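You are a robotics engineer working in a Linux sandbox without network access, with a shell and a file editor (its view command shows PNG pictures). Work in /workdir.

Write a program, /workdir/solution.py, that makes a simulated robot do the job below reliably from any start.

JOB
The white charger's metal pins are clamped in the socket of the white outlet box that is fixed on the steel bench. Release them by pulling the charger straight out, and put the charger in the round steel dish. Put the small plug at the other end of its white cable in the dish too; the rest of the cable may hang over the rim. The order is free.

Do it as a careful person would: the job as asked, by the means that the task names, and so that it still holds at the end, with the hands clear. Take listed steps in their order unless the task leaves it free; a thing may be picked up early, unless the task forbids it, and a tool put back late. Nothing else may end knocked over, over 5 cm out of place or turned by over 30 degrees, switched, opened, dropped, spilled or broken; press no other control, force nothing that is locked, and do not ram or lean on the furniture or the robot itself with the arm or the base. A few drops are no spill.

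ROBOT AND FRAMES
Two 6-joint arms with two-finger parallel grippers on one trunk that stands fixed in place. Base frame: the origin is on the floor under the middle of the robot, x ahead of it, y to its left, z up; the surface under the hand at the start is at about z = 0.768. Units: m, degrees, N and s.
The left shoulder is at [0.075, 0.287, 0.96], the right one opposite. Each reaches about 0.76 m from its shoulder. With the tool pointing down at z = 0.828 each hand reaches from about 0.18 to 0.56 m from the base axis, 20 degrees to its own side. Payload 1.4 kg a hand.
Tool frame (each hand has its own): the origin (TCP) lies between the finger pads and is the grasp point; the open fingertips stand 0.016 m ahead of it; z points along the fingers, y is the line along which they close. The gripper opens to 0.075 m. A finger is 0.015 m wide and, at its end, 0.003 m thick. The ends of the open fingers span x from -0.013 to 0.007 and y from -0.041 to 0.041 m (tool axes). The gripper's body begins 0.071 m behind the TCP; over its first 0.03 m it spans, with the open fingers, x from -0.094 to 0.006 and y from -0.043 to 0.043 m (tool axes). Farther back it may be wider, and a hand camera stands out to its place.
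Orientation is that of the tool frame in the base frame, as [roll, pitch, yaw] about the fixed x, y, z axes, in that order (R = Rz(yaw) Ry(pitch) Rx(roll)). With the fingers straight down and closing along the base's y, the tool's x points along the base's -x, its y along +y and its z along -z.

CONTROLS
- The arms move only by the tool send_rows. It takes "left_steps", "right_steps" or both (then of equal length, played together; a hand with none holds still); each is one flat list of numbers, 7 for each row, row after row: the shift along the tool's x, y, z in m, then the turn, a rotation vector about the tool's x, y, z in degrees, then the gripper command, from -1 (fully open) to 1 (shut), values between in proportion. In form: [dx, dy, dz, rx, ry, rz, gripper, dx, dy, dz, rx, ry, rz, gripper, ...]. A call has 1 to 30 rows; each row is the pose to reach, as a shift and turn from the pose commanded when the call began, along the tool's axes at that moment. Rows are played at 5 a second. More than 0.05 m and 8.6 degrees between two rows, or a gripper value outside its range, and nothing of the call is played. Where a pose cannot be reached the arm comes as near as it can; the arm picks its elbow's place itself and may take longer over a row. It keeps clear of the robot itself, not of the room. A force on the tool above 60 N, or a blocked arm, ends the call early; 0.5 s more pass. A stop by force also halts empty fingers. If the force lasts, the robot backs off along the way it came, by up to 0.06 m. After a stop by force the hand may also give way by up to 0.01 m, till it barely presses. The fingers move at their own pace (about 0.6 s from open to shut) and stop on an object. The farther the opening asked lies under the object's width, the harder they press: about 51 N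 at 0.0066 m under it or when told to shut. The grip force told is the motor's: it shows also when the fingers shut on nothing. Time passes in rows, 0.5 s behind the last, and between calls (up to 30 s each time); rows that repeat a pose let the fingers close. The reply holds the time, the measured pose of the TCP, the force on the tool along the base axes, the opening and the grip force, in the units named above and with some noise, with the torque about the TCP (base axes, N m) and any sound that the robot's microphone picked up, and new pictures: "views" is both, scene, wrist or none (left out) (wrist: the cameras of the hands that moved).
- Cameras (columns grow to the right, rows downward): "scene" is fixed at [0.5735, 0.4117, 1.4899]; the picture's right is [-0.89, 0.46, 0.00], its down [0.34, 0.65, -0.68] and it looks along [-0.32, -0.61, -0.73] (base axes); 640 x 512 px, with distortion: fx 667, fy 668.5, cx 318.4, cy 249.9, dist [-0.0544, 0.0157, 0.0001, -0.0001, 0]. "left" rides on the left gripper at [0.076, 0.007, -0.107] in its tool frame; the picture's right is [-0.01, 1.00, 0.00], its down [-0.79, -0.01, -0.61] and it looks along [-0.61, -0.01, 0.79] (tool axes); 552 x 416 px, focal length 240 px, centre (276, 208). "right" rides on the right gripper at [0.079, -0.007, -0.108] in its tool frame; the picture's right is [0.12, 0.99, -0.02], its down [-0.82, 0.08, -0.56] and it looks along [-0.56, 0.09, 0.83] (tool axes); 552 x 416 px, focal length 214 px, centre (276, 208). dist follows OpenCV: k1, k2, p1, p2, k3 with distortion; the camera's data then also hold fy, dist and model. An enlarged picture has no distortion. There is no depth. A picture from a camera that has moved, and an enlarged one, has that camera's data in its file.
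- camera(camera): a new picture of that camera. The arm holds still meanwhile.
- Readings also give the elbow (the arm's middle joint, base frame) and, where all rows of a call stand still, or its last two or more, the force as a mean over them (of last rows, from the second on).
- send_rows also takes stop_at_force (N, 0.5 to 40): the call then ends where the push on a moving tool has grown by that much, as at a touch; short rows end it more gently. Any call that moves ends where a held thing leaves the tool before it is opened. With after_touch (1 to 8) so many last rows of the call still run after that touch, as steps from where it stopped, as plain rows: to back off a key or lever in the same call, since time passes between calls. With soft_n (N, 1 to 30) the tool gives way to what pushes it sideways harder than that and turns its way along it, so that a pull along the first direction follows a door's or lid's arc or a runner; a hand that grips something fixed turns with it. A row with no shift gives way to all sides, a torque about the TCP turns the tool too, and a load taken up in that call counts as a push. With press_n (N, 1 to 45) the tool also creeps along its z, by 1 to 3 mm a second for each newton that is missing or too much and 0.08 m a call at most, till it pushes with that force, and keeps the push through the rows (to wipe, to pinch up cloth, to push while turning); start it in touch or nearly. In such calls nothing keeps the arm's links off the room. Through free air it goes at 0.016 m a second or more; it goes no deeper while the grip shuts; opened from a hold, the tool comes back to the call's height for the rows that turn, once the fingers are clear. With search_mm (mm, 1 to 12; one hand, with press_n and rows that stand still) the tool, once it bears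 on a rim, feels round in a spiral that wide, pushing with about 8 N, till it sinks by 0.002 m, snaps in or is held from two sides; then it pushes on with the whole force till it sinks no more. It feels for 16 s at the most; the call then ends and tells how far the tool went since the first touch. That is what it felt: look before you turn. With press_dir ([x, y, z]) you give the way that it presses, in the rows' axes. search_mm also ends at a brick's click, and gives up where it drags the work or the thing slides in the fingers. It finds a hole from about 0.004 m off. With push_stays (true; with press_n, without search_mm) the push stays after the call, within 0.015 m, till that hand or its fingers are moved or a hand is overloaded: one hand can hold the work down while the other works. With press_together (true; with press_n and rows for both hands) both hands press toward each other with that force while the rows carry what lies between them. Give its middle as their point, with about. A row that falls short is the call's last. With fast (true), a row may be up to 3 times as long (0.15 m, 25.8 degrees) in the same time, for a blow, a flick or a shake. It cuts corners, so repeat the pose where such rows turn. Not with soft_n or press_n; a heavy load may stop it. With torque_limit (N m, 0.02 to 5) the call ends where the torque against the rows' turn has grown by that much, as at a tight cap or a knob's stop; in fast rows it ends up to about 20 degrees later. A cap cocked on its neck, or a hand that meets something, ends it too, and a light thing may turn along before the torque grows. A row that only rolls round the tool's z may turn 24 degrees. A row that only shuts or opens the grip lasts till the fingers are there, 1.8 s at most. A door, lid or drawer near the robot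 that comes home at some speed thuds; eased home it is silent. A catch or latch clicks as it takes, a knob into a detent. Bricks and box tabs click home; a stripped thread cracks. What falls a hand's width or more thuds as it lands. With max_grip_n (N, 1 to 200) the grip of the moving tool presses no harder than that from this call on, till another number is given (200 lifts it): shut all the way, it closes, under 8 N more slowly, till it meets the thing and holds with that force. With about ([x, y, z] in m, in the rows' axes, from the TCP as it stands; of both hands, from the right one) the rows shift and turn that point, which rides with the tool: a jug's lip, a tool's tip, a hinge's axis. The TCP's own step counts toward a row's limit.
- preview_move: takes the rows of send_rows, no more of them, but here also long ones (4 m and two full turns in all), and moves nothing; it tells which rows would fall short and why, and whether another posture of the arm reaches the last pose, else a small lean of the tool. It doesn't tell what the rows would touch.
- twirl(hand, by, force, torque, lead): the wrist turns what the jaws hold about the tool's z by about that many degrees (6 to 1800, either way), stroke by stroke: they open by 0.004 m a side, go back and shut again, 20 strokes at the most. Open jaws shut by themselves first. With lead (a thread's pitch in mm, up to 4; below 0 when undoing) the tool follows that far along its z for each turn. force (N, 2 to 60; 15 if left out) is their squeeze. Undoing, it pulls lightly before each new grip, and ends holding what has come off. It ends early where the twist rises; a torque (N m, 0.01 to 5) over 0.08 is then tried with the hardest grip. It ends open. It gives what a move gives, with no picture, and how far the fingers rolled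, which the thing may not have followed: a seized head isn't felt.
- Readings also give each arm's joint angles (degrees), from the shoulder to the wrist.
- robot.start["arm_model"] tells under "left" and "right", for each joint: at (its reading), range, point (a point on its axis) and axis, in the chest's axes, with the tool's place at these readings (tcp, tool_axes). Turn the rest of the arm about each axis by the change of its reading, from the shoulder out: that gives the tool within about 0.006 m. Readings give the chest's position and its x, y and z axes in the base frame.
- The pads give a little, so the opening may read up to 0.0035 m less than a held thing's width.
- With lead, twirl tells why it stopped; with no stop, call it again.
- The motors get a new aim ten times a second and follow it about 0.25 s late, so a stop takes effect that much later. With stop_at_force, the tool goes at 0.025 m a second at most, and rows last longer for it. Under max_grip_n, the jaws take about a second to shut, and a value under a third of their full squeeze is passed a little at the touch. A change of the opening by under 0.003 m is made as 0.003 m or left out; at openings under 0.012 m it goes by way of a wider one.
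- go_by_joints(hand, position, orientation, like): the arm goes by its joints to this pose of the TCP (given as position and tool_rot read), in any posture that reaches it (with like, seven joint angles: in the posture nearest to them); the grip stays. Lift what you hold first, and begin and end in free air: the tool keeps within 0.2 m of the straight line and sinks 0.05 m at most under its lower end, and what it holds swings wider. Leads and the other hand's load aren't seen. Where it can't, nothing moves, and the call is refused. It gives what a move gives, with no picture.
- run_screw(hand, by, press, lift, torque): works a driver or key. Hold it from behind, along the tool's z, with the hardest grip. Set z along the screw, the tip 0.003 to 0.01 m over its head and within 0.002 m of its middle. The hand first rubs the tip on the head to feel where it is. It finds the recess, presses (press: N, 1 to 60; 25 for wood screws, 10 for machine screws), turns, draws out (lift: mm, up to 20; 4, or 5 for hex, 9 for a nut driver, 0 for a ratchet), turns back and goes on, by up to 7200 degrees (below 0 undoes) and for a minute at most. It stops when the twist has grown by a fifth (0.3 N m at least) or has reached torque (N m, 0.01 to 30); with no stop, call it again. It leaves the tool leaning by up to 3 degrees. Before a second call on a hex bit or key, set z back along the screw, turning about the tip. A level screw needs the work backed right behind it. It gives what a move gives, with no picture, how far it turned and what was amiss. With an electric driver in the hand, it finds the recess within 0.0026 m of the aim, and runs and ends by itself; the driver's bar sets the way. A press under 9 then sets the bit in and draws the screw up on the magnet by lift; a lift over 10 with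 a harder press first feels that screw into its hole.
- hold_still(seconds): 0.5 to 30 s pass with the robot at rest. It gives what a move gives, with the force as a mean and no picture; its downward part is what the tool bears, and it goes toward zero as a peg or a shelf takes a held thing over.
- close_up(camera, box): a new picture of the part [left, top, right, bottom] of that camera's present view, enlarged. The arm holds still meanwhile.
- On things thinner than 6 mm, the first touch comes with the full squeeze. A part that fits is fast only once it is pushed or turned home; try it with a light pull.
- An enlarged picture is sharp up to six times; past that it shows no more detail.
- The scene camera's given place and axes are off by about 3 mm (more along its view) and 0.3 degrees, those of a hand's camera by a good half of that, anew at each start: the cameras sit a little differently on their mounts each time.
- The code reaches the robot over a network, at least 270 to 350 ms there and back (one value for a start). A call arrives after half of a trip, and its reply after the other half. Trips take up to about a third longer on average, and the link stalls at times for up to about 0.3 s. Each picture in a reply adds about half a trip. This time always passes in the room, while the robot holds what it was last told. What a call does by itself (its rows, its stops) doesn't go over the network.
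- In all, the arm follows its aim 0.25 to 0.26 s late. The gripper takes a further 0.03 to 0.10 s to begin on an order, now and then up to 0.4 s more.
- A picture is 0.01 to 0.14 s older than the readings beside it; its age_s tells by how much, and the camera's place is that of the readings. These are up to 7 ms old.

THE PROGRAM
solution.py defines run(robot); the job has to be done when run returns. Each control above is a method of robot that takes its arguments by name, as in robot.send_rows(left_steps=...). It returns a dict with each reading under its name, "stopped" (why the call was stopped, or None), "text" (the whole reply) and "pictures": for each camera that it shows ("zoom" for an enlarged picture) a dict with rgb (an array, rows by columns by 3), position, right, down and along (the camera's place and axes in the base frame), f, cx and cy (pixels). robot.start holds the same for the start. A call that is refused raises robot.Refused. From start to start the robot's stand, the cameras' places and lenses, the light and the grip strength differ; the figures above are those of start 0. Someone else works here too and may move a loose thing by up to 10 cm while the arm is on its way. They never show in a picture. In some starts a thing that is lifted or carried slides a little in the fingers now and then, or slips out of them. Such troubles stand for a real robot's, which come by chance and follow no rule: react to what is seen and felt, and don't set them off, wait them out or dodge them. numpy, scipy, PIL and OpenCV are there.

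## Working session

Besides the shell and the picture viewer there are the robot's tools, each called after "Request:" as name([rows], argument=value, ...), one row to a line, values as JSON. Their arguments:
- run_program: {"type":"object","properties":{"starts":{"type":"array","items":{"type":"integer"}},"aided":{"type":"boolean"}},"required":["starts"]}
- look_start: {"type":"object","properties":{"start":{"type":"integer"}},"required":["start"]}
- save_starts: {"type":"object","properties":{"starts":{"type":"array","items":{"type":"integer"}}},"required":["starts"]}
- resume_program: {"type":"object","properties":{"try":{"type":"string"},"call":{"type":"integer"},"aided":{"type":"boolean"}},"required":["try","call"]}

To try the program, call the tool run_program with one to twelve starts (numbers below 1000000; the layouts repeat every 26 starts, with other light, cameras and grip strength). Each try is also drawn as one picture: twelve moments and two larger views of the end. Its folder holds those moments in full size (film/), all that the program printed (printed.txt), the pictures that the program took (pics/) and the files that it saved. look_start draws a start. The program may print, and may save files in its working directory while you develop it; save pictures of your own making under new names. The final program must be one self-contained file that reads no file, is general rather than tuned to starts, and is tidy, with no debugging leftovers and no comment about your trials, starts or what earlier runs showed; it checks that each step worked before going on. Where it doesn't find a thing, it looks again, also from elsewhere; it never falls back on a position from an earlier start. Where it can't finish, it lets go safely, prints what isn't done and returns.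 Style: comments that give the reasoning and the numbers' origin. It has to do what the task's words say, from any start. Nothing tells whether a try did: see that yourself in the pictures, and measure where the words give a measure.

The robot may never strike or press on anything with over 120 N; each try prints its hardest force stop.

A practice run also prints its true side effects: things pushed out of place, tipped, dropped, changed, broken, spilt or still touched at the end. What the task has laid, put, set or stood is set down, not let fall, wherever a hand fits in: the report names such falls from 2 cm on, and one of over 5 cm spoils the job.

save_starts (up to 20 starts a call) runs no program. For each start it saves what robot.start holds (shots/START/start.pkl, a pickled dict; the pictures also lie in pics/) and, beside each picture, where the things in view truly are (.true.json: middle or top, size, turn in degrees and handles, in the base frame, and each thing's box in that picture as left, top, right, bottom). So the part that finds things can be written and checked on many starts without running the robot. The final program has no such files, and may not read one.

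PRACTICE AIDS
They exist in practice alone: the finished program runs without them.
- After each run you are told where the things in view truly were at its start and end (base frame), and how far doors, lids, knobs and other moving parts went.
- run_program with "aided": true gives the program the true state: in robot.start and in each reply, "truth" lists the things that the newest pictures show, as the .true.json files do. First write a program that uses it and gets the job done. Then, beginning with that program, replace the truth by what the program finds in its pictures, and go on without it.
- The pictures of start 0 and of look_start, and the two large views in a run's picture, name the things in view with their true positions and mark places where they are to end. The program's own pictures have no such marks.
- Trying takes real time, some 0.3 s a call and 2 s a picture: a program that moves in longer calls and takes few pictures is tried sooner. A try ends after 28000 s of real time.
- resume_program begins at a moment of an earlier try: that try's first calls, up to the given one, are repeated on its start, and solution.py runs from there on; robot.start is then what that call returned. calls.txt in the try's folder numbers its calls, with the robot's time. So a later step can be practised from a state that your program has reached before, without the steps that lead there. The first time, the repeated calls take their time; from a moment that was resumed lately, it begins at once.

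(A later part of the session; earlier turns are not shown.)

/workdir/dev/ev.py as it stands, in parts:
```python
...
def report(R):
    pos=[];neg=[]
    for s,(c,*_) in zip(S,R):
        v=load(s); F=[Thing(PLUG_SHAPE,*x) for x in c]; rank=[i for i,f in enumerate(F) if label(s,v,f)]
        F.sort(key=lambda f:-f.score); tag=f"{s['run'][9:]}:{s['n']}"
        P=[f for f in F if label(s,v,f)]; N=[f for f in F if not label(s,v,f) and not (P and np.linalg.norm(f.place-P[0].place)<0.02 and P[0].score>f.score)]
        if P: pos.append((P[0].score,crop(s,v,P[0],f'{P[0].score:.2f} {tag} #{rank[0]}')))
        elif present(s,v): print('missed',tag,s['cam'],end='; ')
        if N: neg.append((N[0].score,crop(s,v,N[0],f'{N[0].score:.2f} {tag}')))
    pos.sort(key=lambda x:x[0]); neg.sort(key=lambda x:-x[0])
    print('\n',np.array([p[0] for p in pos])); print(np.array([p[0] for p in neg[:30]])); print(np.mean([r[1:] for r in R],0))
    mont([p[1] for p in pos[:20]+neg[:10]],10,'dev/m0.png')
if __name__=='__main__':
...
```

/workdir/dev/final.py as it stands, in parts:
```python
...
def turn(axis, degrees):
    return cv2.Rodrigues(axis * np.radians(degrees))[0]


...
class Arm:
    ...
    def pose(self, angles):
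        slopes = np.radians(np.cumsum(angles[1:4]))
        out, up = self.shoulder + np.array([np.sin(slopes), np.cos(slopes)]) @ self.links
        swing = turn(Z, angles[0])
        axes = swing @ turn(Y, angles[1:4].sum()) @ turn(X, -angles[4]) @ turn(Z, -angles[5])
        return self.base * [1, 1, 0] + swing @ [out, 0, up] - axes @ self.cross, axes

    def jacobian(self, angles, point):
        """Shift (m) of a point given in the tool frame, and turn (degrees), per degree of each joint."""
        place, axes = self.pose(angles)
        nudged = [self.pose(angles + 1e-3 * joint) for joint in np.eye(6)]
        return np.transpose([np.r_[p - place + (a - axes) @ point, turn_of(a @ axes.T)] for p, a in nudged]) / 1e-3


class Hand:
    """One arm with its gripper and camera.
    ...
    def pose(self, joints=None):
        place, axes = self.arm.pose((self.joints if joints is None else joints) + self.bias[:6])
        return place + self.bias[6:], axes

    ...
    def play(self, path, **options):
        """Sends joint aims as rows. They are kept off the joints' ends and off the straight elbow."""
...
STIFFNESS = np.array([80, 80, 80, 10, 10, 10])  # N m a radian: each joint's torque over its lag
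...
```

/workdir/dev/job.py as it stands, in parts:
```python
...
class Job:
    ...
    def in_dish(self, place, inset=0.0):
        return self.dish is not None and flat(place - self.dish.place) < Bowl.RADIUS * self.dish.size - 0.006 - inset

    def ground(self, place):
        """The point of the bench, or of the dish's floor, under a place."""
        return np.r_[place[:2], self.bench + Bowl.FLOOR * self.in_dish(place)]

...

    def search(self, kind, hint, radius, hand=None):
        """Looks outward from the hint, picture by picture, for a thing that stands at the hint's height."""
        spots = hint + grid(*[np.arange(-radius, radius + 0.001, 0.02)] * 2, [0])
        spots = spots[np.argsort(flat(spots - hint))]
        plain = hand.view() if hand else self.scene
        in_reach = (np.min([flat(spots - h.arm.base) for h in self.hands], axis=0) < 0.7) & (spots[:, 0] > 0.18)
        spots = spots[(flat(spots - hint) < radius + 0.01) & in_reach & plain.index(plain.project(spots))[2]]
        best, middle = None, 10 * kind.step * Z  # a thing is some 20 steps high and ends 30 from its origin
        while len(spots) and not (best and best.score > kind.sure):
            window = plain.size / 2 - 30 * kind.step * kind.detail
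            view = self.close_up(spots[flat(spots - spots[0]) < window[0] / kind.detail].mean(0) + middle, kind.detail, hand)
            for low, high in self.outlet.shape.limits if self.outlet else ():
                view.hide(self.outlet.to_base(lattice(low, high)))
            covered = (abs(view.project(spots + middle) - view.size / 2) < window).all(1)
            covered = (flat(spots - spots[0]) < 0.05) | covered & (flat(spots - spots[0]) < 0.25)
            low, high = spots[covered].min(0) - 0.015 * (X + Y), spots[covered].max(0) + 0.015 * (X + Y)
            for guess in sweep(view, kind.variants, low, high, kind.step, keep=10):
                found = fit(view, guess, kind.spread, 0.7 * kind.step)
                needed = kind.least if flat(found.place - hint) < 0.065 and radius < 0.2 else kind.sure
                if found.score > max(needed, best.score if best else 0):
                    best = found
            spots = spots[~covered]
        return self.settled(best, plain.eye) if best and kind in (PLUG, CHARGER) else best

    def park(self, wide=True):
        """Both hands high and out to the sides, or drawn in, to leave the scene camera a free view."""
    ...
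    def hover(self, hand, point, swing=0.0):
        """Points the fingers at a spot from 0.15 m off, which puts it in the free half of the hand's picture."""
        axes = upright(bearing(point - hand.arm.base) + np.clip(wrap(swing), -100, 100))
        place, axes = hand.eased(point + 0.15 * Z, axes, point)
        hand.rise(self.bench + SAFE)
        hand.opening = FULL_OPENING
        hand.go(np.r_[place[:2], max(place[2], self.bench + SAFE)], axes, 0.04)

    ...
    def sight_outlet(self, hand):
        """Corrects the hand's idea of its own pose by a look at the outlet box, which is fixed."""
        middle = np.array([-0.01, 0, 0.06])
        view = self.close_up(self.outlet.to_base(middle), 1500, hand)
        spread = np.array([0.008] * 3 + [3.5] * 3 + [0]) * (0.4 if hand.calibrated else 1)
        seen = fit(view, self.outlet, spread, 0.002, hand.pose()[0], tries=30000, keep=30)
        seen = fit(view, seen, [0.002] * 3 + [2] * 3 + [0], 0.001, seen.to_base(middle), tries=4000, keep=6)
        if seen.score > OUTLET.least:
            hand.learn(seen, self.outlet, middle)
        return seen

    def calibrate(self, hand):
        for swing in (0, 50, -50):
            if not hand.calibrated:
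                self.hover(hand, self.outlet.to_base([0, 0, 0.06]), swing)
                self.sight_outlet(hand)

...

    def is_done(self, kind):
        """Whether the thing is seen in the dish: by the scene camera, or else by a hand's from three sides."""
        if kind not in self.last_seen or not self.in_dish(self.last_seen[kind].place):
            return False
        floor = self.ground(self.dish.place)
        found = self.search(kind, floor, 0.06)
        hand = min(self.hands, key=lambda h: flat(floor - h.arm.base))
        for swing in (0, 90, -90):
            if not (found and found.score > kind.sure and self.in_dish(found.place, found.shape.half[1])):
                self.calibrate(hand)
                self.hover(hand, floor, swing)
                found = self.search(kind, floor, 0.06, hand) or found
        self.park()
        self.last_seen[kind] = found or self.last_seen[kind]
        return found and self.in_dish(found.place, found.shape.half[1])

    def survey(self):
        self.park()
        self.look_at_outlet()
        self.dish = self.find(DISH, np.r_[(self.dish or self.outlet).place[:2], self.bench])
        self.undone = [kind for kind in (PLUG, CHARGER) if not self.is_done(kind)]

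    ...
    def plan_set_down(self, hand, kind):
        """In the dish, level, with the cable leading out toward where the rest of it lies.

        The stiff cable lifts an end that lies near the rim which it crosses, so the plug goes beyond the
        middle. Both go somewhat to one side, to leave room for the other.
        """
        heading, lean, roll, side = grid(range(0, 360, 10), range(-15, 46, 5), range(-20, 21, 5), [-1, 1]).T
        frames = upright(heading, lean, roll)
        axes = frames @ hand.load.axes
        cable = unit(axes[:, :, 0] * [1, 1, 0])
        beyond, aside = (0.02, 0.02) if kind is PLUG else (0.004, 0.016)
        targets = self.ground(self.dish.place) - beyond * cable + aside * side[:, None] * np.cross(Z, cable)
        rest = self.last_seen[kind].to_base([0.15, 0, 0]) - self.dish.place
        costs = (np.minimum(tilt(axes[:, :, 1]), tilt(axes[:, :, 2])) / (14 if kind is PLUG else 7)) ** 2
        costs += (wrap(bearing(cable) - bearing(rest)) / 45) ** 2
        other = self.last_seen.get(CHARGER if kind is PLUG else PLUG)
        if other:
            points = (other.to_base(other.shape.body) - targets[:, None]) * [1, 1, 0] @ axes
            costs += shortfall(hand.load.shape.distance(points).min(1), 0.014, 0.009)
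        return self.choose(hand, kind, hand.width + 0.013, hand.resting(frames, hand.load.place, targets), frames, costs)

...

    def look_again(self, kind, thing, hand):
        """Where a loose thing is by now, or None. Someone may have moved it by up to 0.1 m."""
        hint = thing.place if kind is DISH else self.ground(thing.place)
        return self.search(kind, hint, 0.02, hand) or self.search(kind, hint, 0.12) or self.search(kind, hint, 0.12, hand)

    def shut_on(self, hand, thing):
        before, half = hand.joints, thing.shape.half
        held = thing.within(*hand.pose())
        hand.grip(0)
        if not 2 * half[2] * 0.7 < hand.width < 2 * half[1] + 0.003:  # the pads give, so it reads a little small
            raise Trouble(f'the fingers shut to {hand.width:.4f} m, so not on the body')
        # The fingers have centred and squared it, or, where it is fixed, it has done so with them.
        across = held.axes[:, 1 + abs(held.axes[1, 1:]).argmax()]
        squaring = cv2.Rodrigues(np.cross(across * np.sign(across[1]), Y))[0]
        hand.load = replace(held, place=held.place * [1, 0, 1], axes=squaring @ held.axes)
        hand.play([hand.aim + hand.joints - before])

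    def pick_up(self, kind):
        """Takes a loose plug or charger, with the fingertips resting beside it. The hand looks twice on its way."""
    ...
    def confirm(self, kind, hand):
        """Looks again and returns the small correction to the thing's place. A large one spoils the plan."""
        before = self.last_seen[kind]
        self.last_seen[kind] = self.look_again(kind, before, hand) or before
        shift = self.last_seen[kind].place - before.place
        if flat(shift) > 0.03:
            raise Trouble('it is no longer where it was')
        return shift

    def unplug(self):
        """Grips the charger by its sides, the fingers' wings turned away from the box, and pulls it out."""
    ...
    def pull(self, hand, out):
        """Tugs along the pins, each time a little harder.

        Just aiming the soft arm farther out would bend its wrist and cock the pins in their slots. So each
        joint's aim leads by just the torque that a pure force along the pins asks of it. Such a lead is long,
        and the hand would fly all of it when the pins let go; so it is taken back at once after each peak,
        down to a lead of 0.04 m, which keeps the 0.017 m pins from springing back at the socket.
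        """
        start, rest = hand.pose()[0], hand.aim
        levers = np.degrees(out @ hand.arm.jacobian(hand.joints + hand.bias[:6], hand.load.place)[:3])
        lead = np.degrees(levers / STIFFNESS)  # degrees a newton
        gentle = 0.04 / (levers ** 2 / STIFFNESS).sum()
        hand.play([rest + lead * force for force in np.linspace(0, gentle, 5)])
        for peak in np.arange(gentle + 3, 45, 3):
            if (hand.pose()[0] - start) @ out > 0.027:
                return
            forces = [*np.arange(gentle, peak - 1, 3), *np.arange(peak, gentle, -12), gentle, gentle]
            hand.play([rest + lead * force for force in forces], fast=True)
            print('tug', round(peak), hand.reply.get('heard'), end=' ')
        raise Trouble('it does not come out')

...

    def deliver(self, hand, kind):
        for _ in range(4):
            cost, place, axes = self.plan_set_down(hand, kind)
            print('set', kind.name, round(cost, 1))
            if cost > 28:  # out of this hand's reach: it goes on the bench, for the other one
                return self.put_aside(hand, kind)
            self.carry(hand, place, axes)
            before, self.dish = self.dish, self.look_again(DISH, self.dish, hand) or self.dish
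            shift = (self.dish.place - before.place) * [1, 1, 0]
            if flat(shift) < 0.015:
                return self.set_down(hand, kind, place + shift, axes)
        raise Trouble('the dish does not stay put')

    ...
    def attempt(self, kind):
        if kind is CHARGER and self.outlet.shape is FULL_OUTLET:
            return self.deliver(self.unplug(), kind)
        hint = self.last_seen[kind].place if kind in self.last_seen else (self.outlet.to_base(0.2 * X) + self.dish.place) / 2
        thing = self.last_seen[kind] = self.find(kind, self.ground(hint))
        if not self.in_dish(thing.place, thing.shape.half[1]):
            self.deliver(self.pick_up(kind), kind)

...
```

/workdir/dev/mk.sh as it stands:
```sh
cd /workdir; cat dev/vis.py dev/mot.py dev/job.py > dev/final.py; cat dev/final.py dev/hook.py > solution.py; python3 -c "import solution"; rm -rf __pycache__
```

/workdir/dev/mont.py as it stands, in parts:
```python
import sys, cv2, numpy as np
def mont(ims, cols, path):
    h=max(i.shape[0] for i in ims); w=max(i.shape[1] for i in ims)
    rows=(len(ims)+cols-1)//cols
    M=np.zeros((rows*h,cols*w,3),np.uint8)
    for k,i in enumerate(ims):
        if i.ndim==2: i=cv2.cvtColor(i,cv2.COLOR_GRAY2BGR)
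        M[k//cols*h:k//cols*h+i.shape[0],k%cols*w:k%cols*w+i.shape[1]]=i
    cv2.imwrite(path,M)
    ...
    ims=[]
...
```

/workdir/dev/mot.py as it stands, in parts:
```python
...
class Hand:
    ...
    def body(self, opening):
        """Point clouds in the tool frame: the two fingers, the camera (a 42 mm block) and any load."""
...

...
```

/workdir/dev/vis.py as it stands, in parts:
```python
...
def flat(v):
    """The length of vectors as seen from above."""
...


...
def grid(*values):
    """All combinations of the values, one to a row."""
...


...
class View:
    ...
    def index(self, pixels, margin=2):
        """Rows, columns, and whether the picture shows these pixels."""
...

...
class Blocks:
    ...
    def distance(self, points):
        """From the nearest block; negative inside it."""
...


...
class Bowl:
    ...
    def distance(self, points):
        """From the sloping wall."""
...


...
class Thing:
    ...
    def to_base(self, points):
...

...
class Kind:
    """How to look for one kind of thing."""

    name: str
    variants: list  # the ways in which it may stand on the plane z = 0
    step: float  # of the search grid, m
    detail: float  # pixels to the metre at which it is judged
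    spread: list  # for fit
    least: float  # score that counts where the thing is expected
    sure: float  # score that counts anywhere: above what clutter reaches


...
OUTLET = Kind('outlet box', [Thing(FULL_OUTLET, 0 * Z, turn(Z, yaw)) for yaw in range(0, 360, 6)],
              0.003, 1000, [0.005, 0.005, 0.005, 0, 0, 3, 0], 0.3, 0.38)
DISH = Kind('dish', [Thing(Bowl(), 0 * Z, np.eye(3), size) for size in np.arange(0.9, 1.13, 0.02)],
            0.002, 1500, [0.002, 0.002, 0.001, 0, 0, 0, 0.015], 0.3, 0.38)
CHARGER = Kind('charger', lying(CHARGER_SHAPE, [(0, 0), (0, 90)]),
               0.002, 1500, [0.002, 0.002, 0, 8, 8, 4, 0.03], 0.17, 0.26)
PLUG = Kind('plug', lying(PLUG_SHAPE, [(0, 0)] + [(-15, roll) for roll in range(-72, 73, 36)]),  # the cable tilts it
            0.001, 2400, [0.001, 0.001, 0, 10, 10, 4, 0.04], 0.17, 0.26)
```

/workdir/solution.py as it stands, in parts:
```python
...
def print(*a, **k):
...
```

View /workdir/runs/014_start21/film.png

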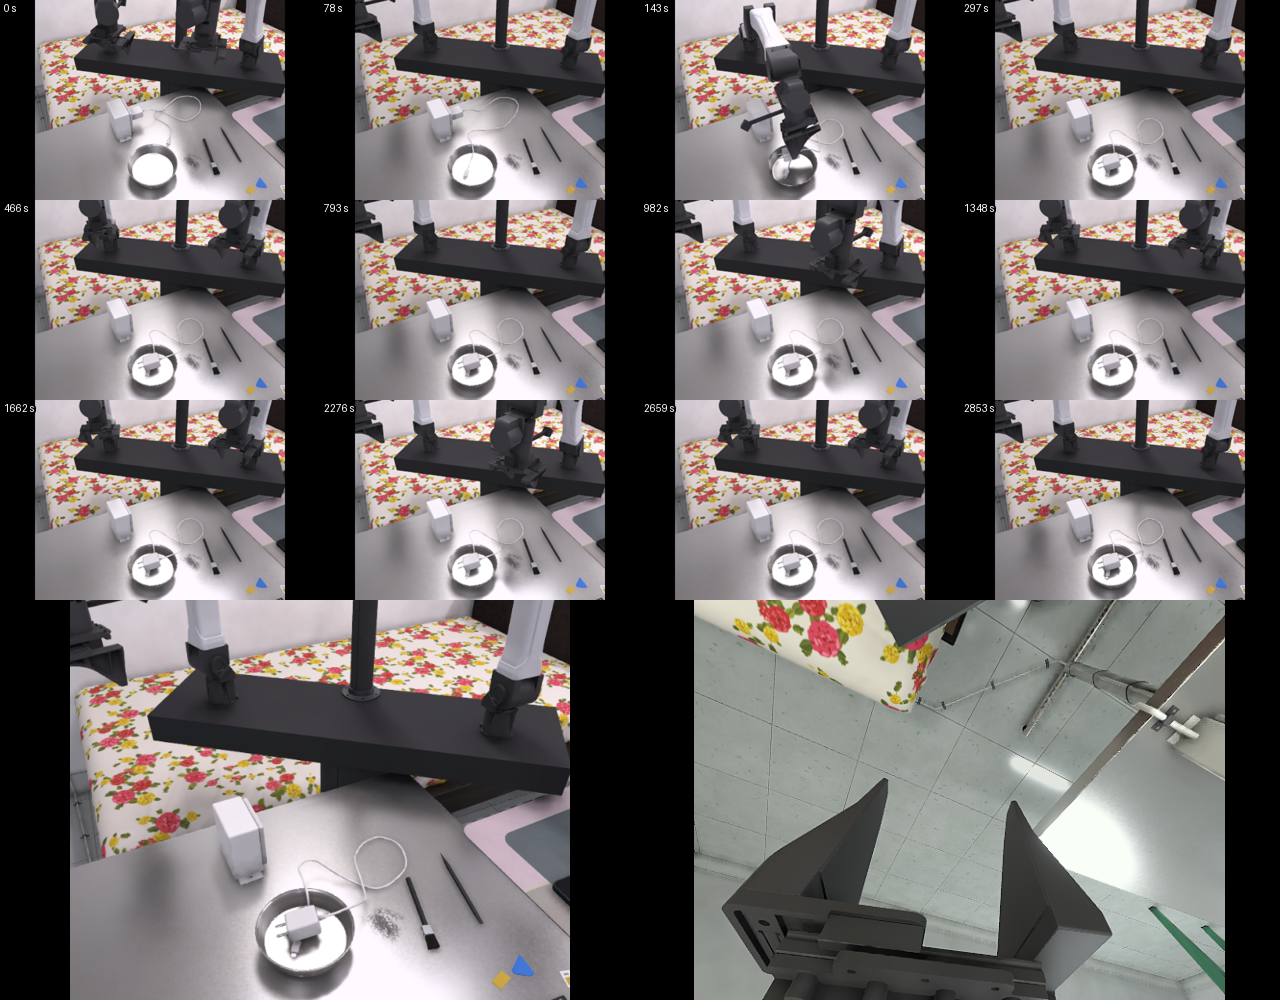

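```bash
cd /workdir && sed -n '60,74p' runs/014_start5/calls.txt | cut -c1-150; grep "sight right" runs/014_start5/trace.txt | cut -c1-100; cat > dev/exp3.py <<'E'

def run(robot):
    np.set_printoptions(precision=1, suppress=True, linewidth=200)
    hand = Hand(robot, HAND); hand.opening = 0
    hand.bias[:6] = BIAS
    out = turn(Z, YAW)[:, 0]
    start, rest = hand.pose()[0], hand.aim
    levers = np.degrees(out @ hand.arm.jacobian(hand.joints + hand.bias[:6], np.array([0.007, 0, 0.0055]))[:3])
    lead = np.degrees(levers / STIFFNESS)
    gentle = 0.04 / (levers ** 2 / STIFFNESS).sum()
    print(lead*10, gentle)
    for peak in PEAKS:
        hand.play([rest + lead * gentle]*2)
        forces = [*np.arange(peak, gentle, -RAMP)[:0:-1], *np.arange(peak, gentle, -12), gentle, gentle]
        t=hand.reply['time']; e=''
        try: hand.play([rest + lead * force for force in forces], fast=True)
        except Trouble as x: e=str(x)[:50]
        print(peak, len(forces), round(hand.reply['time']-t,1), hand.reply.get('heard'), round((hand.pose()[0] - start) @ out*1000), hand.joints-rest, hand.width, e)
        if (hand.pose()[0] - start) @ out > 0.027: break
E
cat > dev/e3.sh <<'E'
cd /workdir; (cat dev/final.py; echo "$1"; cat dev/exp3.py) > solution.py
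E
```

```text
60 117.2 s send_rows
61 118.4 s send_rows
62 120.2 s send_rows
63 121.2 s send_rows
64 123.2 s send_rows
65 124.9 s send_rows
66 126.7 s send_rows
67 128.7 s send_rows
68 130.9 s send_rows
69 133.6 s send_rows
70 136.5 s send_rows
71 139.1 s send_rows
72 140.1 s send_rows
73 141.9 s send_rows
74 144.6 s send_rows
47 sight right 0.44 [-0.6  2.1 -2.3  2.5 -0.2 -0.3] [4.2 1.7 1.9] miss [-3.5  7.8  2.8] [ 1.9 -1.5  
51 sight right 0.6 [-0.6  2.4 -2.7  3.  -0.3 -0.4] [7.  5.6 0.7] miss [-1.6 -2.3  1.6] [ 0.9 -0.5  0
54 sight right 0.45 [-0.5  2.2 -2.1  2.7 -0.5 -0.4] [6.1 6.1 0.9] miss [2.  0.2 1.2] [ 0.4  0.2 -0.1
83 sight right 0.6 [-0.6  2.4 -1.9  2.9 -0.5 -0.3] [8.  7.2 2.5] miss [-1.1  0.9 -0.6] [ 0.7 -0.8 -0
86 sight right 0.51 [-0.6  2.5 -1.9  2.9 -0.5 -0.3] [8.2 7.4 2.2] miss [0.1 0.4 1.2] [ 0.2 -0.1  0.1
```

```bash
cd /workdir && sh dev/e3.sh "HAND='right';BIAS=[-0.5,2.2,-2.1,2.7,-0.5,-0.4];YAW=51;PEAKS=range(17,50,3);RAMP=8"
```

```text
(no output)
```

Request:
resume_program(try="014_start5", call=63)

```text
start 5: the program crashed; ended at 121 s after 0 calls; force stops 0; side effects: charger is still touched; picture: runs/015_start5/film.png
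truly, at the start (base frame, m): white charger middle [0.35, 0.035, 0.813], turned 141.0 degrees; steel parts dish middle [0.495, -0.112, 0.782], turned 141.0 degrees; charging plug middle [0.511, 0.015, 0.765], turned 178.0 degrees; white charging lead middle [0.436, 0.158, 0.767]; small dust brush middle [0.647, 0.068, 0.765], turned 9.0 degrees
truly, at the end (base frame, m): 
Traceback (most recent call last):
  File "solution.py", line 1028, in run
    hand = Hand(robot, HAND); hand.opening = 0
  File "solution.py", line 486, in __init__
    self.picture = robot.start['pictures'][name]
                   ~~~~~~~~~~~~~~~~~~~~~~~^^^^^^
KeyError: 'right'
```

```bash
cd /workdir && sed -i "s/^    hand = Hand(robot, HAND)/    robot.start['pictures'][HAND]=dict(position=np.zeros(3),right=X,down=Y,along=Z)\n    hand = Hand(robot, HAND)/" dev/exp3.py && sh dev/e3.sh "HAND='right';BIAS=[-0.5,2.2,-2.1,2.7,-0.5,-0.4];YAW=51;PEAKS=range(17,50,3);RAMP=8"
```

```text
(no output)
```

Request:
resume_program(try="014_start5", call=63)

```text
start 5: the program ran to its end; ended at 137 s after 10 calls; force stops 0; side effects: charger is still touched; picture: runs/016_start5/film.png
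truly, at the start (base frame, m): white charger middle [0.35, 0.035, 0.813], turned 141.0 degrees; steel parts dish middle [0.495, -0.112, 0.782], turned 141.0 degrees; charging plug middle [0.511, 0.015, 0.765], turned 178.0 degrees; white charging lead middle [0.436, 0.158, 0.767]; small dust brush middle [0.647, 0.068, 0.765], turned 9.0 degrees
truly, at the end (base frame, m): 
[  0.1  -1.   -2.2 -14.3   0.3  -0. ] 5.251405339506015
17 4 1.6 None 1 [-0.1 -0.1  0.  -0.4  0.  -0.1] 0.0372 
20 5 1.8 None 2 [-0.1  0.  -0.2 -0.2  0.1 -0.1] 0.0372 
23 6 2.0 None 1 [-0.1  0.  -0.1 -0.2  0.1 -0.1] 0.0372 
26 6 2.0 None 3 [-0.   0.1 -0.4 -0.4  0.1 -0.2] 0.0372 
29 6 2.0 pop 44 [-0.1 -1.2 -2.7 -6.4  0.5 -0.2] 0.0372
```

```bash
cd /workdir && sh dev/e3.sh "HAND='right';BIAS=[-0.5,2.2,-2.1,2.7,-0.5,-0.4];YAW=231;PEAKS=range(26,54,3);RAMP=8"
```

```text
(no output)
```

Request:
resume_program(try="014_start5", call=63)

```text
start 5: the program ran to its end; ended at 157 s after 20 calls; force stops 0; side effects: charger is still touched; picture: runs/017_start5/film.png
truly, at the start (base frame, m): white charger middle [0.35, 0.035, 0.813], turned 141.0 degrees; steel parts dish middle [0.495, -0.112, 0.782], turned 141.0 degrees; charging plug middle [0.511, 0.015, 0.765], turned 178.0 degrees; white charging lead middle [0.436, 0.158, 0.767]; small dust brush middle [0.647, 0.068, 0.765], turned 9.0 degrees
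truly, at the end (base frame, m): 
[-0.1  1.   2.2 14.3 -0.3  0. ] 5.251405339506017
26 6 2.0 None 3 [ 0.   0.1 -0.1  0.7  0.2 -0. ] 0.0372 
29 6 2.0 None 3 [-0.1  0.1  0.   0.7  0.2  0.1] 0.0372 
32 8 2.5 None 3 [ 0.1  0.1 -0.2  0.8  0.3 -0.1] 0.0372 
35 8 2.5 None 3 [-0.1  0.   0.   0.7  0.3 -0.1] 0.0372 
38 9 2.6 None 3 [-0.1 -0.5  0.9 -0.1  0.4  0.1] 0.0372 
41 9 2.6 None 3 [-0.1 -0.7  1.3 -0.4  0.4  0.2] 0.0372 
44 10 2.3 None 0 [ 0.  -1.1  1.9 -1.7  0.4  0.2] 0.0372 stopped in row 8 (right hand): the arm was blocked
47 11 2.1 None 0 [ 0.1 -0.7  1.4 -1.3  0.2  0.1] 0.0372 stopped in row 7 (right hand): the arm was blocked
50 11 2.1 None 0 [ 0.1 -0.7  1.3 -1.1  0.2  0.1] 0.0372 stopped in row 6 (right hand): the arm was blocked
53 11 2.0 None 0 [ 0.1 -1.   1.8 -1.6  0.2  0. ] 0.0372 stopped in row 6 (right hand): the arm was blocked
```

```bash
cd /workdir && python3 - <<'E'
s=open('dev/job.py').read()
s=s.replace("forces = [*np.arange(gentle, peak - 1, 3), *np.arange(peak, gentle, -12), gentle, gentle]","forces = [*np.arange(peak - 8, gentle, -8)[::-1], *np.arange(peak, gentle, -12), gentle, gentle]").replace("np.arange(gentle + 3, 45, 3)","np.arange(gentle + 3, 54, 3)")
s=s.replace("def search(self, kind, hint, radius, hand=None):","def search(self, kind, hint, radius, hand=None, strictness=1.0):")
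s=s.replace('''                needed = kind.least if flat(found.place - hint) < 0.065 and radius < 0.2 else kind.sure
                if found.score > max(needed, best.score if best else 0):
''','''                if found.score > (best.score if best else strictness * kind.sure):
''').replace("best.score > kind.sure):\n            window","best.score > 1.2 * kind.sure):\n            window")
s=s.replace("seen.score > OUTLET.least","seen.score > OUTLET.sure")
a=s.index("    def is_done"); b=s.index("    def survey")
s=s[:a]+'''    def is_done(self, kind):
        """Whether the thing is seen in the dish: by the scene camera, or else by a hand's from three sides."""
        before, floor = self.last_seen.get(kind), self.ground(self.dish.place)
        if not (before and self.in_dish(before.place)):
            return False
        found = self.search(kind, floor, 0.06)
        hand = min(self.hands, key=lambda h: flat(floor - h.arm.base))
        for swing, radius in ((0, 0.06), (90, 0.06), (-90, 0.12)):
            if not (found and found.score > kind.sure and self.lies_in_dish(found)):
                self.calibrate(hand)
                self.hover(hand, floor, swing)
                found = self.search(kind, floor, radius, hand) or found
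        self.park()
        found = found or self.search(kind, floor, 0.3)
        if found:
            self.last_seen[kind] = found
            return self.lies_in_dish(found)
        # A plug that shows nowhere, after the charger was put where it lay, is under the charger.
        return kind is PLUG and self.last_seen[CHARGER].distance(before.place) < 0.025

'''+s[b:]
s=s.replace("def search(self, kind, hint, radius, hand=None, strictness=1.0):","def search(self, kind, hint, radius, hand=None):").replace("strictness * kind.sure","kind.sure").replace("found and found.score > kind.sure and self.lies","found and self.lies")
s=s.replace('''    def ground(self''','''    def lies_in_dish(self, thing):
        return self.in_dish(thing.place, thing.shape.half[1])

    def ground(self''').replace("if not self.in_dish(thing.place, thing.shape.half[1]):","if not self.lies_in_dish(thing):")
a=s.index("    def look_again"); b=s.index("    def shut_on")
s=s[:a]+'''    def look_again(self, kind, thing, hand):
        """Where a loose thing is by now. If the hand doesn't see it there, someone may have moved it by 0.1 m."""
        hint = thing.place if kind is DISH else self.ground(thing.place)
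        found = self.search(kind, hint, 0.02, hand)
        if found:
            return found
        found = self.search(kind, hint, 0.12) or self.search(kind, hint, 0.12, hand)
        return found if found and flat(found.place - thing.place) > 0.015 else thing

'''+s[b:]
s=s.replace("self.look_again(kind, before, hand) or before","self.look_again(kind, before, hand)").replace("self.look_again(DISH, self.dish, hand) or self.dish","self.look_again(DISH, self.dish, hand)")
s=s.replace('''        heading, lean, roll, side = grid(range(0, 360, 10), range(-15, 46, 5), range(-20, 21, 5), [-1, 1]).T
''','''        offsets = ([0.022], [-0.022, 0.022]) if kind is PLUG else ([-0.006, 0.004, 0.012], [-0.016, 0, 0.016])
        heading, lean, roll, beyond, aside = grid(range(0, 360, 10), range(-15, 46, 5), range(-20, 21, 5), *offsets).T
''').replace('''        beyond, aside = (0.02, 0.02) if kind is PLUG else (0.004, 0.016)
''','').replace("- beyond * cable + aside * side[:, None] * np.cross(Z, cable)","- beyond[:, None] * cable + aside[:, None] * np.cross(Z, cable)")
s=s.replace("points = (other.to_base(other.shape.body) - targets","points = (other.to_base(other.shape.body[1::6]) - targets")
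s=s.replace("def deliver(self, hand, kind):","def deliver(self, hand, kind, limit):").replace("if cost > 28:","if cost > limit:").replace("self.deliver(self.unplug(), kind)","self.deliver(self.unplug(), kind, 14)").replace("self.deliver(self.pick_up(kind), kind)","self.deliver(self.pick_up(kind), kind, 35)")
open('dev/job.py','w').write(s)
v=open('dev/vis.py').read()
v=v.replace("    least: float  # score that counts where the thing is expected\n    sure: float  # score that counts anywhere: above what clutter reaches\n","    sure: float  # score that counts as found: above what clutter reaches\n")
v=v.replace("0.3, 0.38)","0.3)").replace("0.17, 0.26)","0.25)")
open('dev/vis.py','w').write(v)
E
sh dev/mk.sh; rm -rf runs/014_start21/log.pkl runs/014_start21/pics
```

```text
(no output)
```

Request:
run_program(starts=[59,60,61,64,69,71,72,75,76,73], aided=true)

```text
start 59: the program ran to its end; ended at 184 s after 92 calls; force stops 0; side effects: none; picture: runs/018_start59/film.png
truly, at the start (base frame, m): white charger middle [0.32, -0.051, 0.818], turned 133.0 degrees; steel parts dish middle [0.443, -0.217, 0.786], turned 133.0 degrees; charging plug middle [0.497, -0.018, 0.769], turned -110.0 degrees; white charging lead middle [0.418, 0.049, 0.771]; small dust brush middle [0.592, -0.15, 0.77], turned -26.0 degrees
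truly, at the end (base frame, m): white charger middle [0.451, -0.215, 0.794], turned -179.0 degrees; steel parts dish middle [0.443, -0.217, 0.786], turned 133.0 degrees; charging plug middle [0.422, -0.246, 0.786], turned -169.0 degrees; spray button middle [0.506, -0.582, 0.889], slid to -0.0 (shut 0.0, open 0.005); screen cleaner bottle middle [0.506, -0.582, 0.821], turned 120.0 degrees
truly, parts that move: spray button slides from 0 (shut) to 5 (open) mm: -0 at the start, -0 to -0 on the way, -0 at the end
cpu 46
92 END charger r 8 dz 8 tilt 85; ng plug r 36 dz 0 tilt 81;

start 60: the program ran to its end; ended at 191 s after 95 calls; force stops 0; side effects: none; picture: runs/018_start60/film.png
truly, at the start (base frame, m): white charger middle [0.339, -0.028, 0.816], turned 136.0 degrees; steel parts dish middle [0.471, -0.187, 0.786], turned 136.0 degrees; charging plug middle [0.519, -0.078, 0.767], turned -140.0 degrees; white charging lead middle [0.48, 0.053, 0.77]
truly, at the end (base frame, m): white charger middle [0.469, -0.194, 0.794], turned -140.0 degrees; steel parts dish middle [0.472, -0.188, 0.786], turned 137.0 degrees; charging plug middle [0.457, -0.228, 0.784], turned -170.0 degrees; screen cleaner bottle middle [0.563, -0.657, 0.819], turned 99.0 degrees
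truly, parts that move: spray button slides from 0 (shut) to 5 (open) mm: -0 at the start, -0 to -0 on the way, -0 at the end
cpu 47
95 END charger r 7 dz 8 tilt 84; ng plug r 43 dz -2 tilt 96;

start 61: the program ran to its end; ended at 171 s after 87 calls; force stops 0; side effects: none; picture: runs/018_start61/film.png
truly, at the start (base frame, m): white charger middle [0.351, 0.031, 0.814], turned 138.0 degrees; steel parts dish middle [0.486, -0.125, 0.782], turned 138.0 degrees; charging plug middle [0.495, -0.005, 0.765], turned -91.0 degrees; white charging lead middle [0.435, 0.126, 0.768]; small dust brush middle [0.63, -0.026, 0.766], turned -98.0 degrees
truly, at the end (base frame, m): white charger middle [0.503, -0.127, 0.79], turned -159.0 degrees; steel parts dish middle [0.486, -0.125, 0.782], turned 138.0 degrees; charging plug middle [0.471, -0.144, 0.779], turned -168.0 degrees; screen cleaner bottle middle [0.604, -0.561, 0.817], turned 111.0 degrees
truly, parts that move: spray button slides from 0 (shut) to 5 (open) mm: -0 at the start, -0 to -0 on the way, -0 at the end
cpu 38
87 END charger r 17 dz 8 tilt 84; ng plug r 24 dz -3 tilt 86;

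start 64: the program ran to its end; ended at 182 s after 93 calls; force stops 0; side effects: none; picture: runs/018_start64/film.png
truly, at the start (base frame, m): white charger middle [0.35, -0.023, 0.818], turned 135.0 degrees; steel parts dish middle [0.477, -0.186, 0.788], turned 135.0 degrees; charging plug middle [0.476, -0.075, 0.769], turned -111.0 degrees; white charging lead middle [0.451, 0.085, 0.772]
truly, at the end (base frame, m): white charger middle [0.477, -0.196, 0.794], turned -171.0 degrees; steel parts dish middle [0.477, -0.186, 0.788], turned 133.0 degrees; charging plug middle [0.519, -0.186, 0.785], turned -135.0 degrees; screen cleaner bottle middle [0.567, -0.67, 0.821], turned 151.0 degrees
truly, parts that move: spray button slides from 0 (shut) to 5 (open) mm: -0 at the start, -0 to -0 on the way, -0 at the end
cpu 42
93 END charger r 10 dz 6 tilt 89; ng plug r 42 dz -3 tilt 82;

start 69: the program ran to its end; ended at 163 s after 85 calls; force stops 0; side effects: none; picture: runs/018_start69/film.png
truly, at the start (base frame, m): white charger middle [0.373, -0.049, 0.82], turned 129.0 degrees; steel parts dish middle [0.482, -0.224, 0.789], turned 129.0 degrees; charging plug middle [0.498, -0.121, 0.771], turned -172.0 degrees; white charging lead middle [0.517, 0.022, 0.774]; small dust brush middle [0.63, -0.096, 0.772], turned -89.0 degrees
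truly, at the end (base frame, m): white charger middle [0.486, -0.232, 0.795], turned -170.0 degrees; steel parts dish middle [0.483, -0.224, 0.789], turned 129.0 degrees; charging plug middle [0.448, -0.249, 0.788], turned 174.0 degrees; screen cleaner bottle middle [0.599, -0.615, 0.823], turned 91.0 degrees
truly, parts that move: spray button slides from 0 (shut) to 5 (open) mm: -0 at the start, -0 to -0 on the way, -0 at the end
cpu 37
85 END charger r 9 dz 6 tilt 90; ng plug r 43 dz -1 tilt 80;

start 71: the program ran to its end; ended at 178 s after 86 calls; force stops 0; side effects: none; picture: runs/018_start71/film.png
truly, at the start (base frame, m): white charger middle [0.313, -0.011, 0.813], turned 134.0 degrees; steel parts dish middle [0.44, -0.174, 0.783], turned 134.0 degrees; charging plug middle [0.488, -0.017, 0.764], turned -132.0 degrees; white charging lead middle [0.43, 0.082, 0.767]; small dust brush middle [0.638, -0.056, 0.765], turned -33.0 degrees; blue opening pick middle [0.663, -0.154, 0.761], turned 177.0 degrees
truly, at the end (base frame, m): white charger middle [0.422, -0.179, 0.791], turned 170.0 degrees; steel parts dish middle [0.44, -0.174, 0.783], turned 134.0 degrees; charging plug middle [0.465, -0.192, 0.782], turned -172.0 degrees; screen cleaner bottle middle [0.549, -0.535, 0.816], turned -172.0 degrees
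truly, parts that move: spray button slides from 0 (shut) to 5 (open) mm: -0 at the start, -0 to -0 on the way, -0 at the end
cpu 38
86 END charger r 19 dz 8 tilt 82; ng plug r 31 dz -1 tilt 90;

start 72: the program ran to its end; ended at 171 s after 89 calls; force stops 0; side effects: none; picture: runs/018_start72/film.png
truly, at the start (base frame, m): white charger middle [0.343, -0.009, 0.812], turned 139.0 degrees; steel parts dish middle [0.481, -0.162, 0.782], turned 139.0 degrees; charging plug middle [0.493, -0.029, 0.763], turned -133.0 degrees; white charging lead middle [0.43, 0.092, 0.765]; small dust brush middle [0.628, -0.026, 0.764], turned -7.0 degrees
truly, at the end (base frame, m): white charger middle [0.499, -0.167, 0.788], turned -170.0 degrees; steel parts dish middle [0.485, -0.162, 0.782], turned 139.0 degrees; charging plug middle [0.467, -0.193, 0.781], turned -165.0 degrees; screen cleaner bottle middle [0.586, -0.563, 0.815], turned 82.0 degrees
truly, parts that move: spray button slides from 0 (shut) to 5 (open) mm: -0 at the start, -0 to -0 on the way, -0 at the end
cpu 36
89 END charger r 15 dz 6 tilt 86; ng plug r 36 dz -1 tilt 84;

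start 75: the program ran to its end; ended at 177 s after 89 calls; force stops 0; side effects: none; picture: runs/018_start75/film.png
truly, at the start (base frame, m): white charger middle [0.37, 0.031, 0.816], turned 142.0 degrees; steel parts dish middle [0.517, -0.115, 0.786], turned 142.0 degrees; charging plug middle [0.522, -0.002, 0.768], turned -119.0 degrees; white charging lead middle [0.467, 0.155, 0.771]
truly, at the end (base frame, m): white charger middle [0.5, -0.125, 0.792], turned -170.0 degrees; steel parts dish middle [0.517, -0.115, 0.786], turned 142.0 degrees; charging plug middle [0.545, -0.122, 0.786], turned -152.0 degrees
truly, parts that move: spray button slides from 0 (shut) to 5 (open) mm: -0 at the start, -0 to -0 on the way, -0 at the end
cpu 40
89 END charger r 20 dz 6 tilt 89; ng plug r 29 dz 0 tilt 72;

start 76: the program ran to its end; ended at 173 s after 91 calls; force stops 0; side effects: none; picture: runs/018_start76/film.png
truly, at the start (base frame, m): white charger middle [0.345, 0.03, 0.816], turned 140.0 degrees; steel parts dish middle [0.488, -0.119, 0.783], turned 140.0 degrees; charging plug middle [0.51, 0.049, 0.767], turned -146.0 degrees; white charging lead middle [0.449, 0.155, 0.77]; small dust brush middle [0.588, 0.012, 0.768], turned -104.0 degrees; black pry stick middle [0.684, 0.052, 0.767], turned 128.0 degrees
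truly, at the end (base frame, m): white charger middle [0.502, -0.124, 0.791], turned -169.0 degrees; steel parts dish middle [0.488, -0.119, 0.783], turned 140.0 degrees; charging plug middle [0.467, -0.144, 0.782], turned -175.0 degrees; spray button middle [0.607, -0.476, 0.887], slid to -0.0 (shut 0.0, open 0.005); screen cleaner bottle middle [0.607, -0.476, 0.819], turned 108.0 degrees
truly, parts that move: spray button slides from 0 (shut) to 5 (open) mm: -0 at the start, -0 to -0 on the way, -0 at the end
cpu 37
91 END charger r 15 dz 8 tilt 88; ng plug r 33 dz -1 tilt 83;

start 73: the program ran to its end; ended at 227 s after 120 calls; force stops 0; side effects: none; picture: runs/018_start73/film.png
truly, at the start (base frame, m): 
truly, at the end (base frame, m): 
cpu 48
```

```bash
cd /workdir; grep -vE "sight|search dish" runs/018_start73/trace.txt | cut -c1-100; grep -ho "tug [0-9]* pop set charger [0-9.]*" runs/018*/trace.txt | tr '\n' ';'; echo; grep -h "search" runs/018*/trace.txt | grep None | cut -c1-60; cat > dev/last.py <<'E'
import sys; sys.path.insert(0,'dev')
import cv2,glob,numpy as np
from mont import mont
ims=[]
for d in sorted(glob.glob(f'runs/{sys.argv[1]}*')):
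    f=sorted(glob.glob(d+'/pics/*.png'))[-1]; im=cv2.imread(f); h,w=im.shape[:2]
    im=im[h//2-160:h//2+140,w//2-170:w//2+170].copy(); cv2.putText(im,d[9:],(5,15),0,0.5,(0,0,255),1); ims.append(im)
mont(ims,int(sys.argv[2]) if len(sys.argv)>2 else 5,'dev/m0.png')
E
ls runs/018_start73/pics | tail -3; python3 dev/last.py 018
```

```text
3-3 search outlet box 0.6 scene 0.57 at [418.9 -93.7 765.1] yaw 129
outlet 0.56 0.6
7-7 search plug 0.6 scene 0.51 at [464.2  55.3 769.5] yaw -179
11-11 search plug 0.02 right 0.47 at [465.8  57.  769.5] yaw -178
grasp plug 0.0
14-14 search plug 0.02 right 0.46 at [467.3  54.6 769.5] yaw -179
17 touch_down 7 3.0 hd/roll/lean [ 1.7 -0.1 34.9]
24 shut right 0.0102 hd/roll/lean [ 1.7  0.2 35.2]
set plug 1.8
31 touch_down 7 2.5 hd/roll/lean [ 0.1  0.4 45.9]
outlet 0.55 0.58
44-44 search plug 0.06 scene 0.5 at [602.7  12.9 782. ] yaw 172
54 shut right 0.0371 hd/roll/lean [129.1   0.3   3.9]
tug 11 None tug 14 None tug 17 None tug 20 None tug 23 None    heard 62 pop
tug 26 pop set charger 21.1
68 touch_down 8 0.8 hd/roll/lean [129.    0.2   4.5]
outlet 0.48 -0.01
82-82 search plug 0.06 scene 0.49 at [602.7  13.  782. ] yaw 172
83-83 search charger 0.6 scene 0.65 at [346.9 -17.9 779.3] yaw 132
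85-85 search charger 0.02 right 0.38 at [347.  -15.7 779.3] yaw 132
grasp charger 0.0
88-88 search charger 0.02 right 0.42 at [345.2 -15.3 779.3] yaw 132
91 touch_down 7 2.5 hd/roll/lean [-48.2   0.1  35.3]
98 shut right 0.0371 hd/roll/lean [-48.1  -0.6  35.4]
set charger 2.0
105 touch_down 8 -0.6 hd/roll/lean [ 0.   5.9 41.4]
outlet 0.48 -0.0
119-119 search plug 0.06 scene 0.48 at [602.5  12.9 782. ] yaw 172
120-120 search charger 0.06 scene 0.43 at [587.5  52.6 791.8] yaw -176
tug 29 pop set charger 0.6;tug 26 pop set charger 1.3;tug 26 pop set charger 0.4;tug 20 pop set charger 0.1;tug 23 pop set charger 1.2;tug 29 pop set charger 0.7;tug 29 pop set charger 1.2;tug 26 pop set charger 21.1;tug 23 pop set charger 0.6;tug 26 pop set charger 0.9;
68-68 search dish 0.02 right None true [0.443, -0.217, 0.786
86-86 search plug 0.06 scene None true [0.422, -0.246, 0.786
71-71 search dish 0.02 right None true [0.472, -0.188, 0.786
89-89 search plug 0.06 scene None true [0.457, -0.228, 0.784
46-46 search plug 0.06 scene None true [0.516, -0.187, 0.785
146_zoom.png
147_zoom.json
147_zoom.png
```

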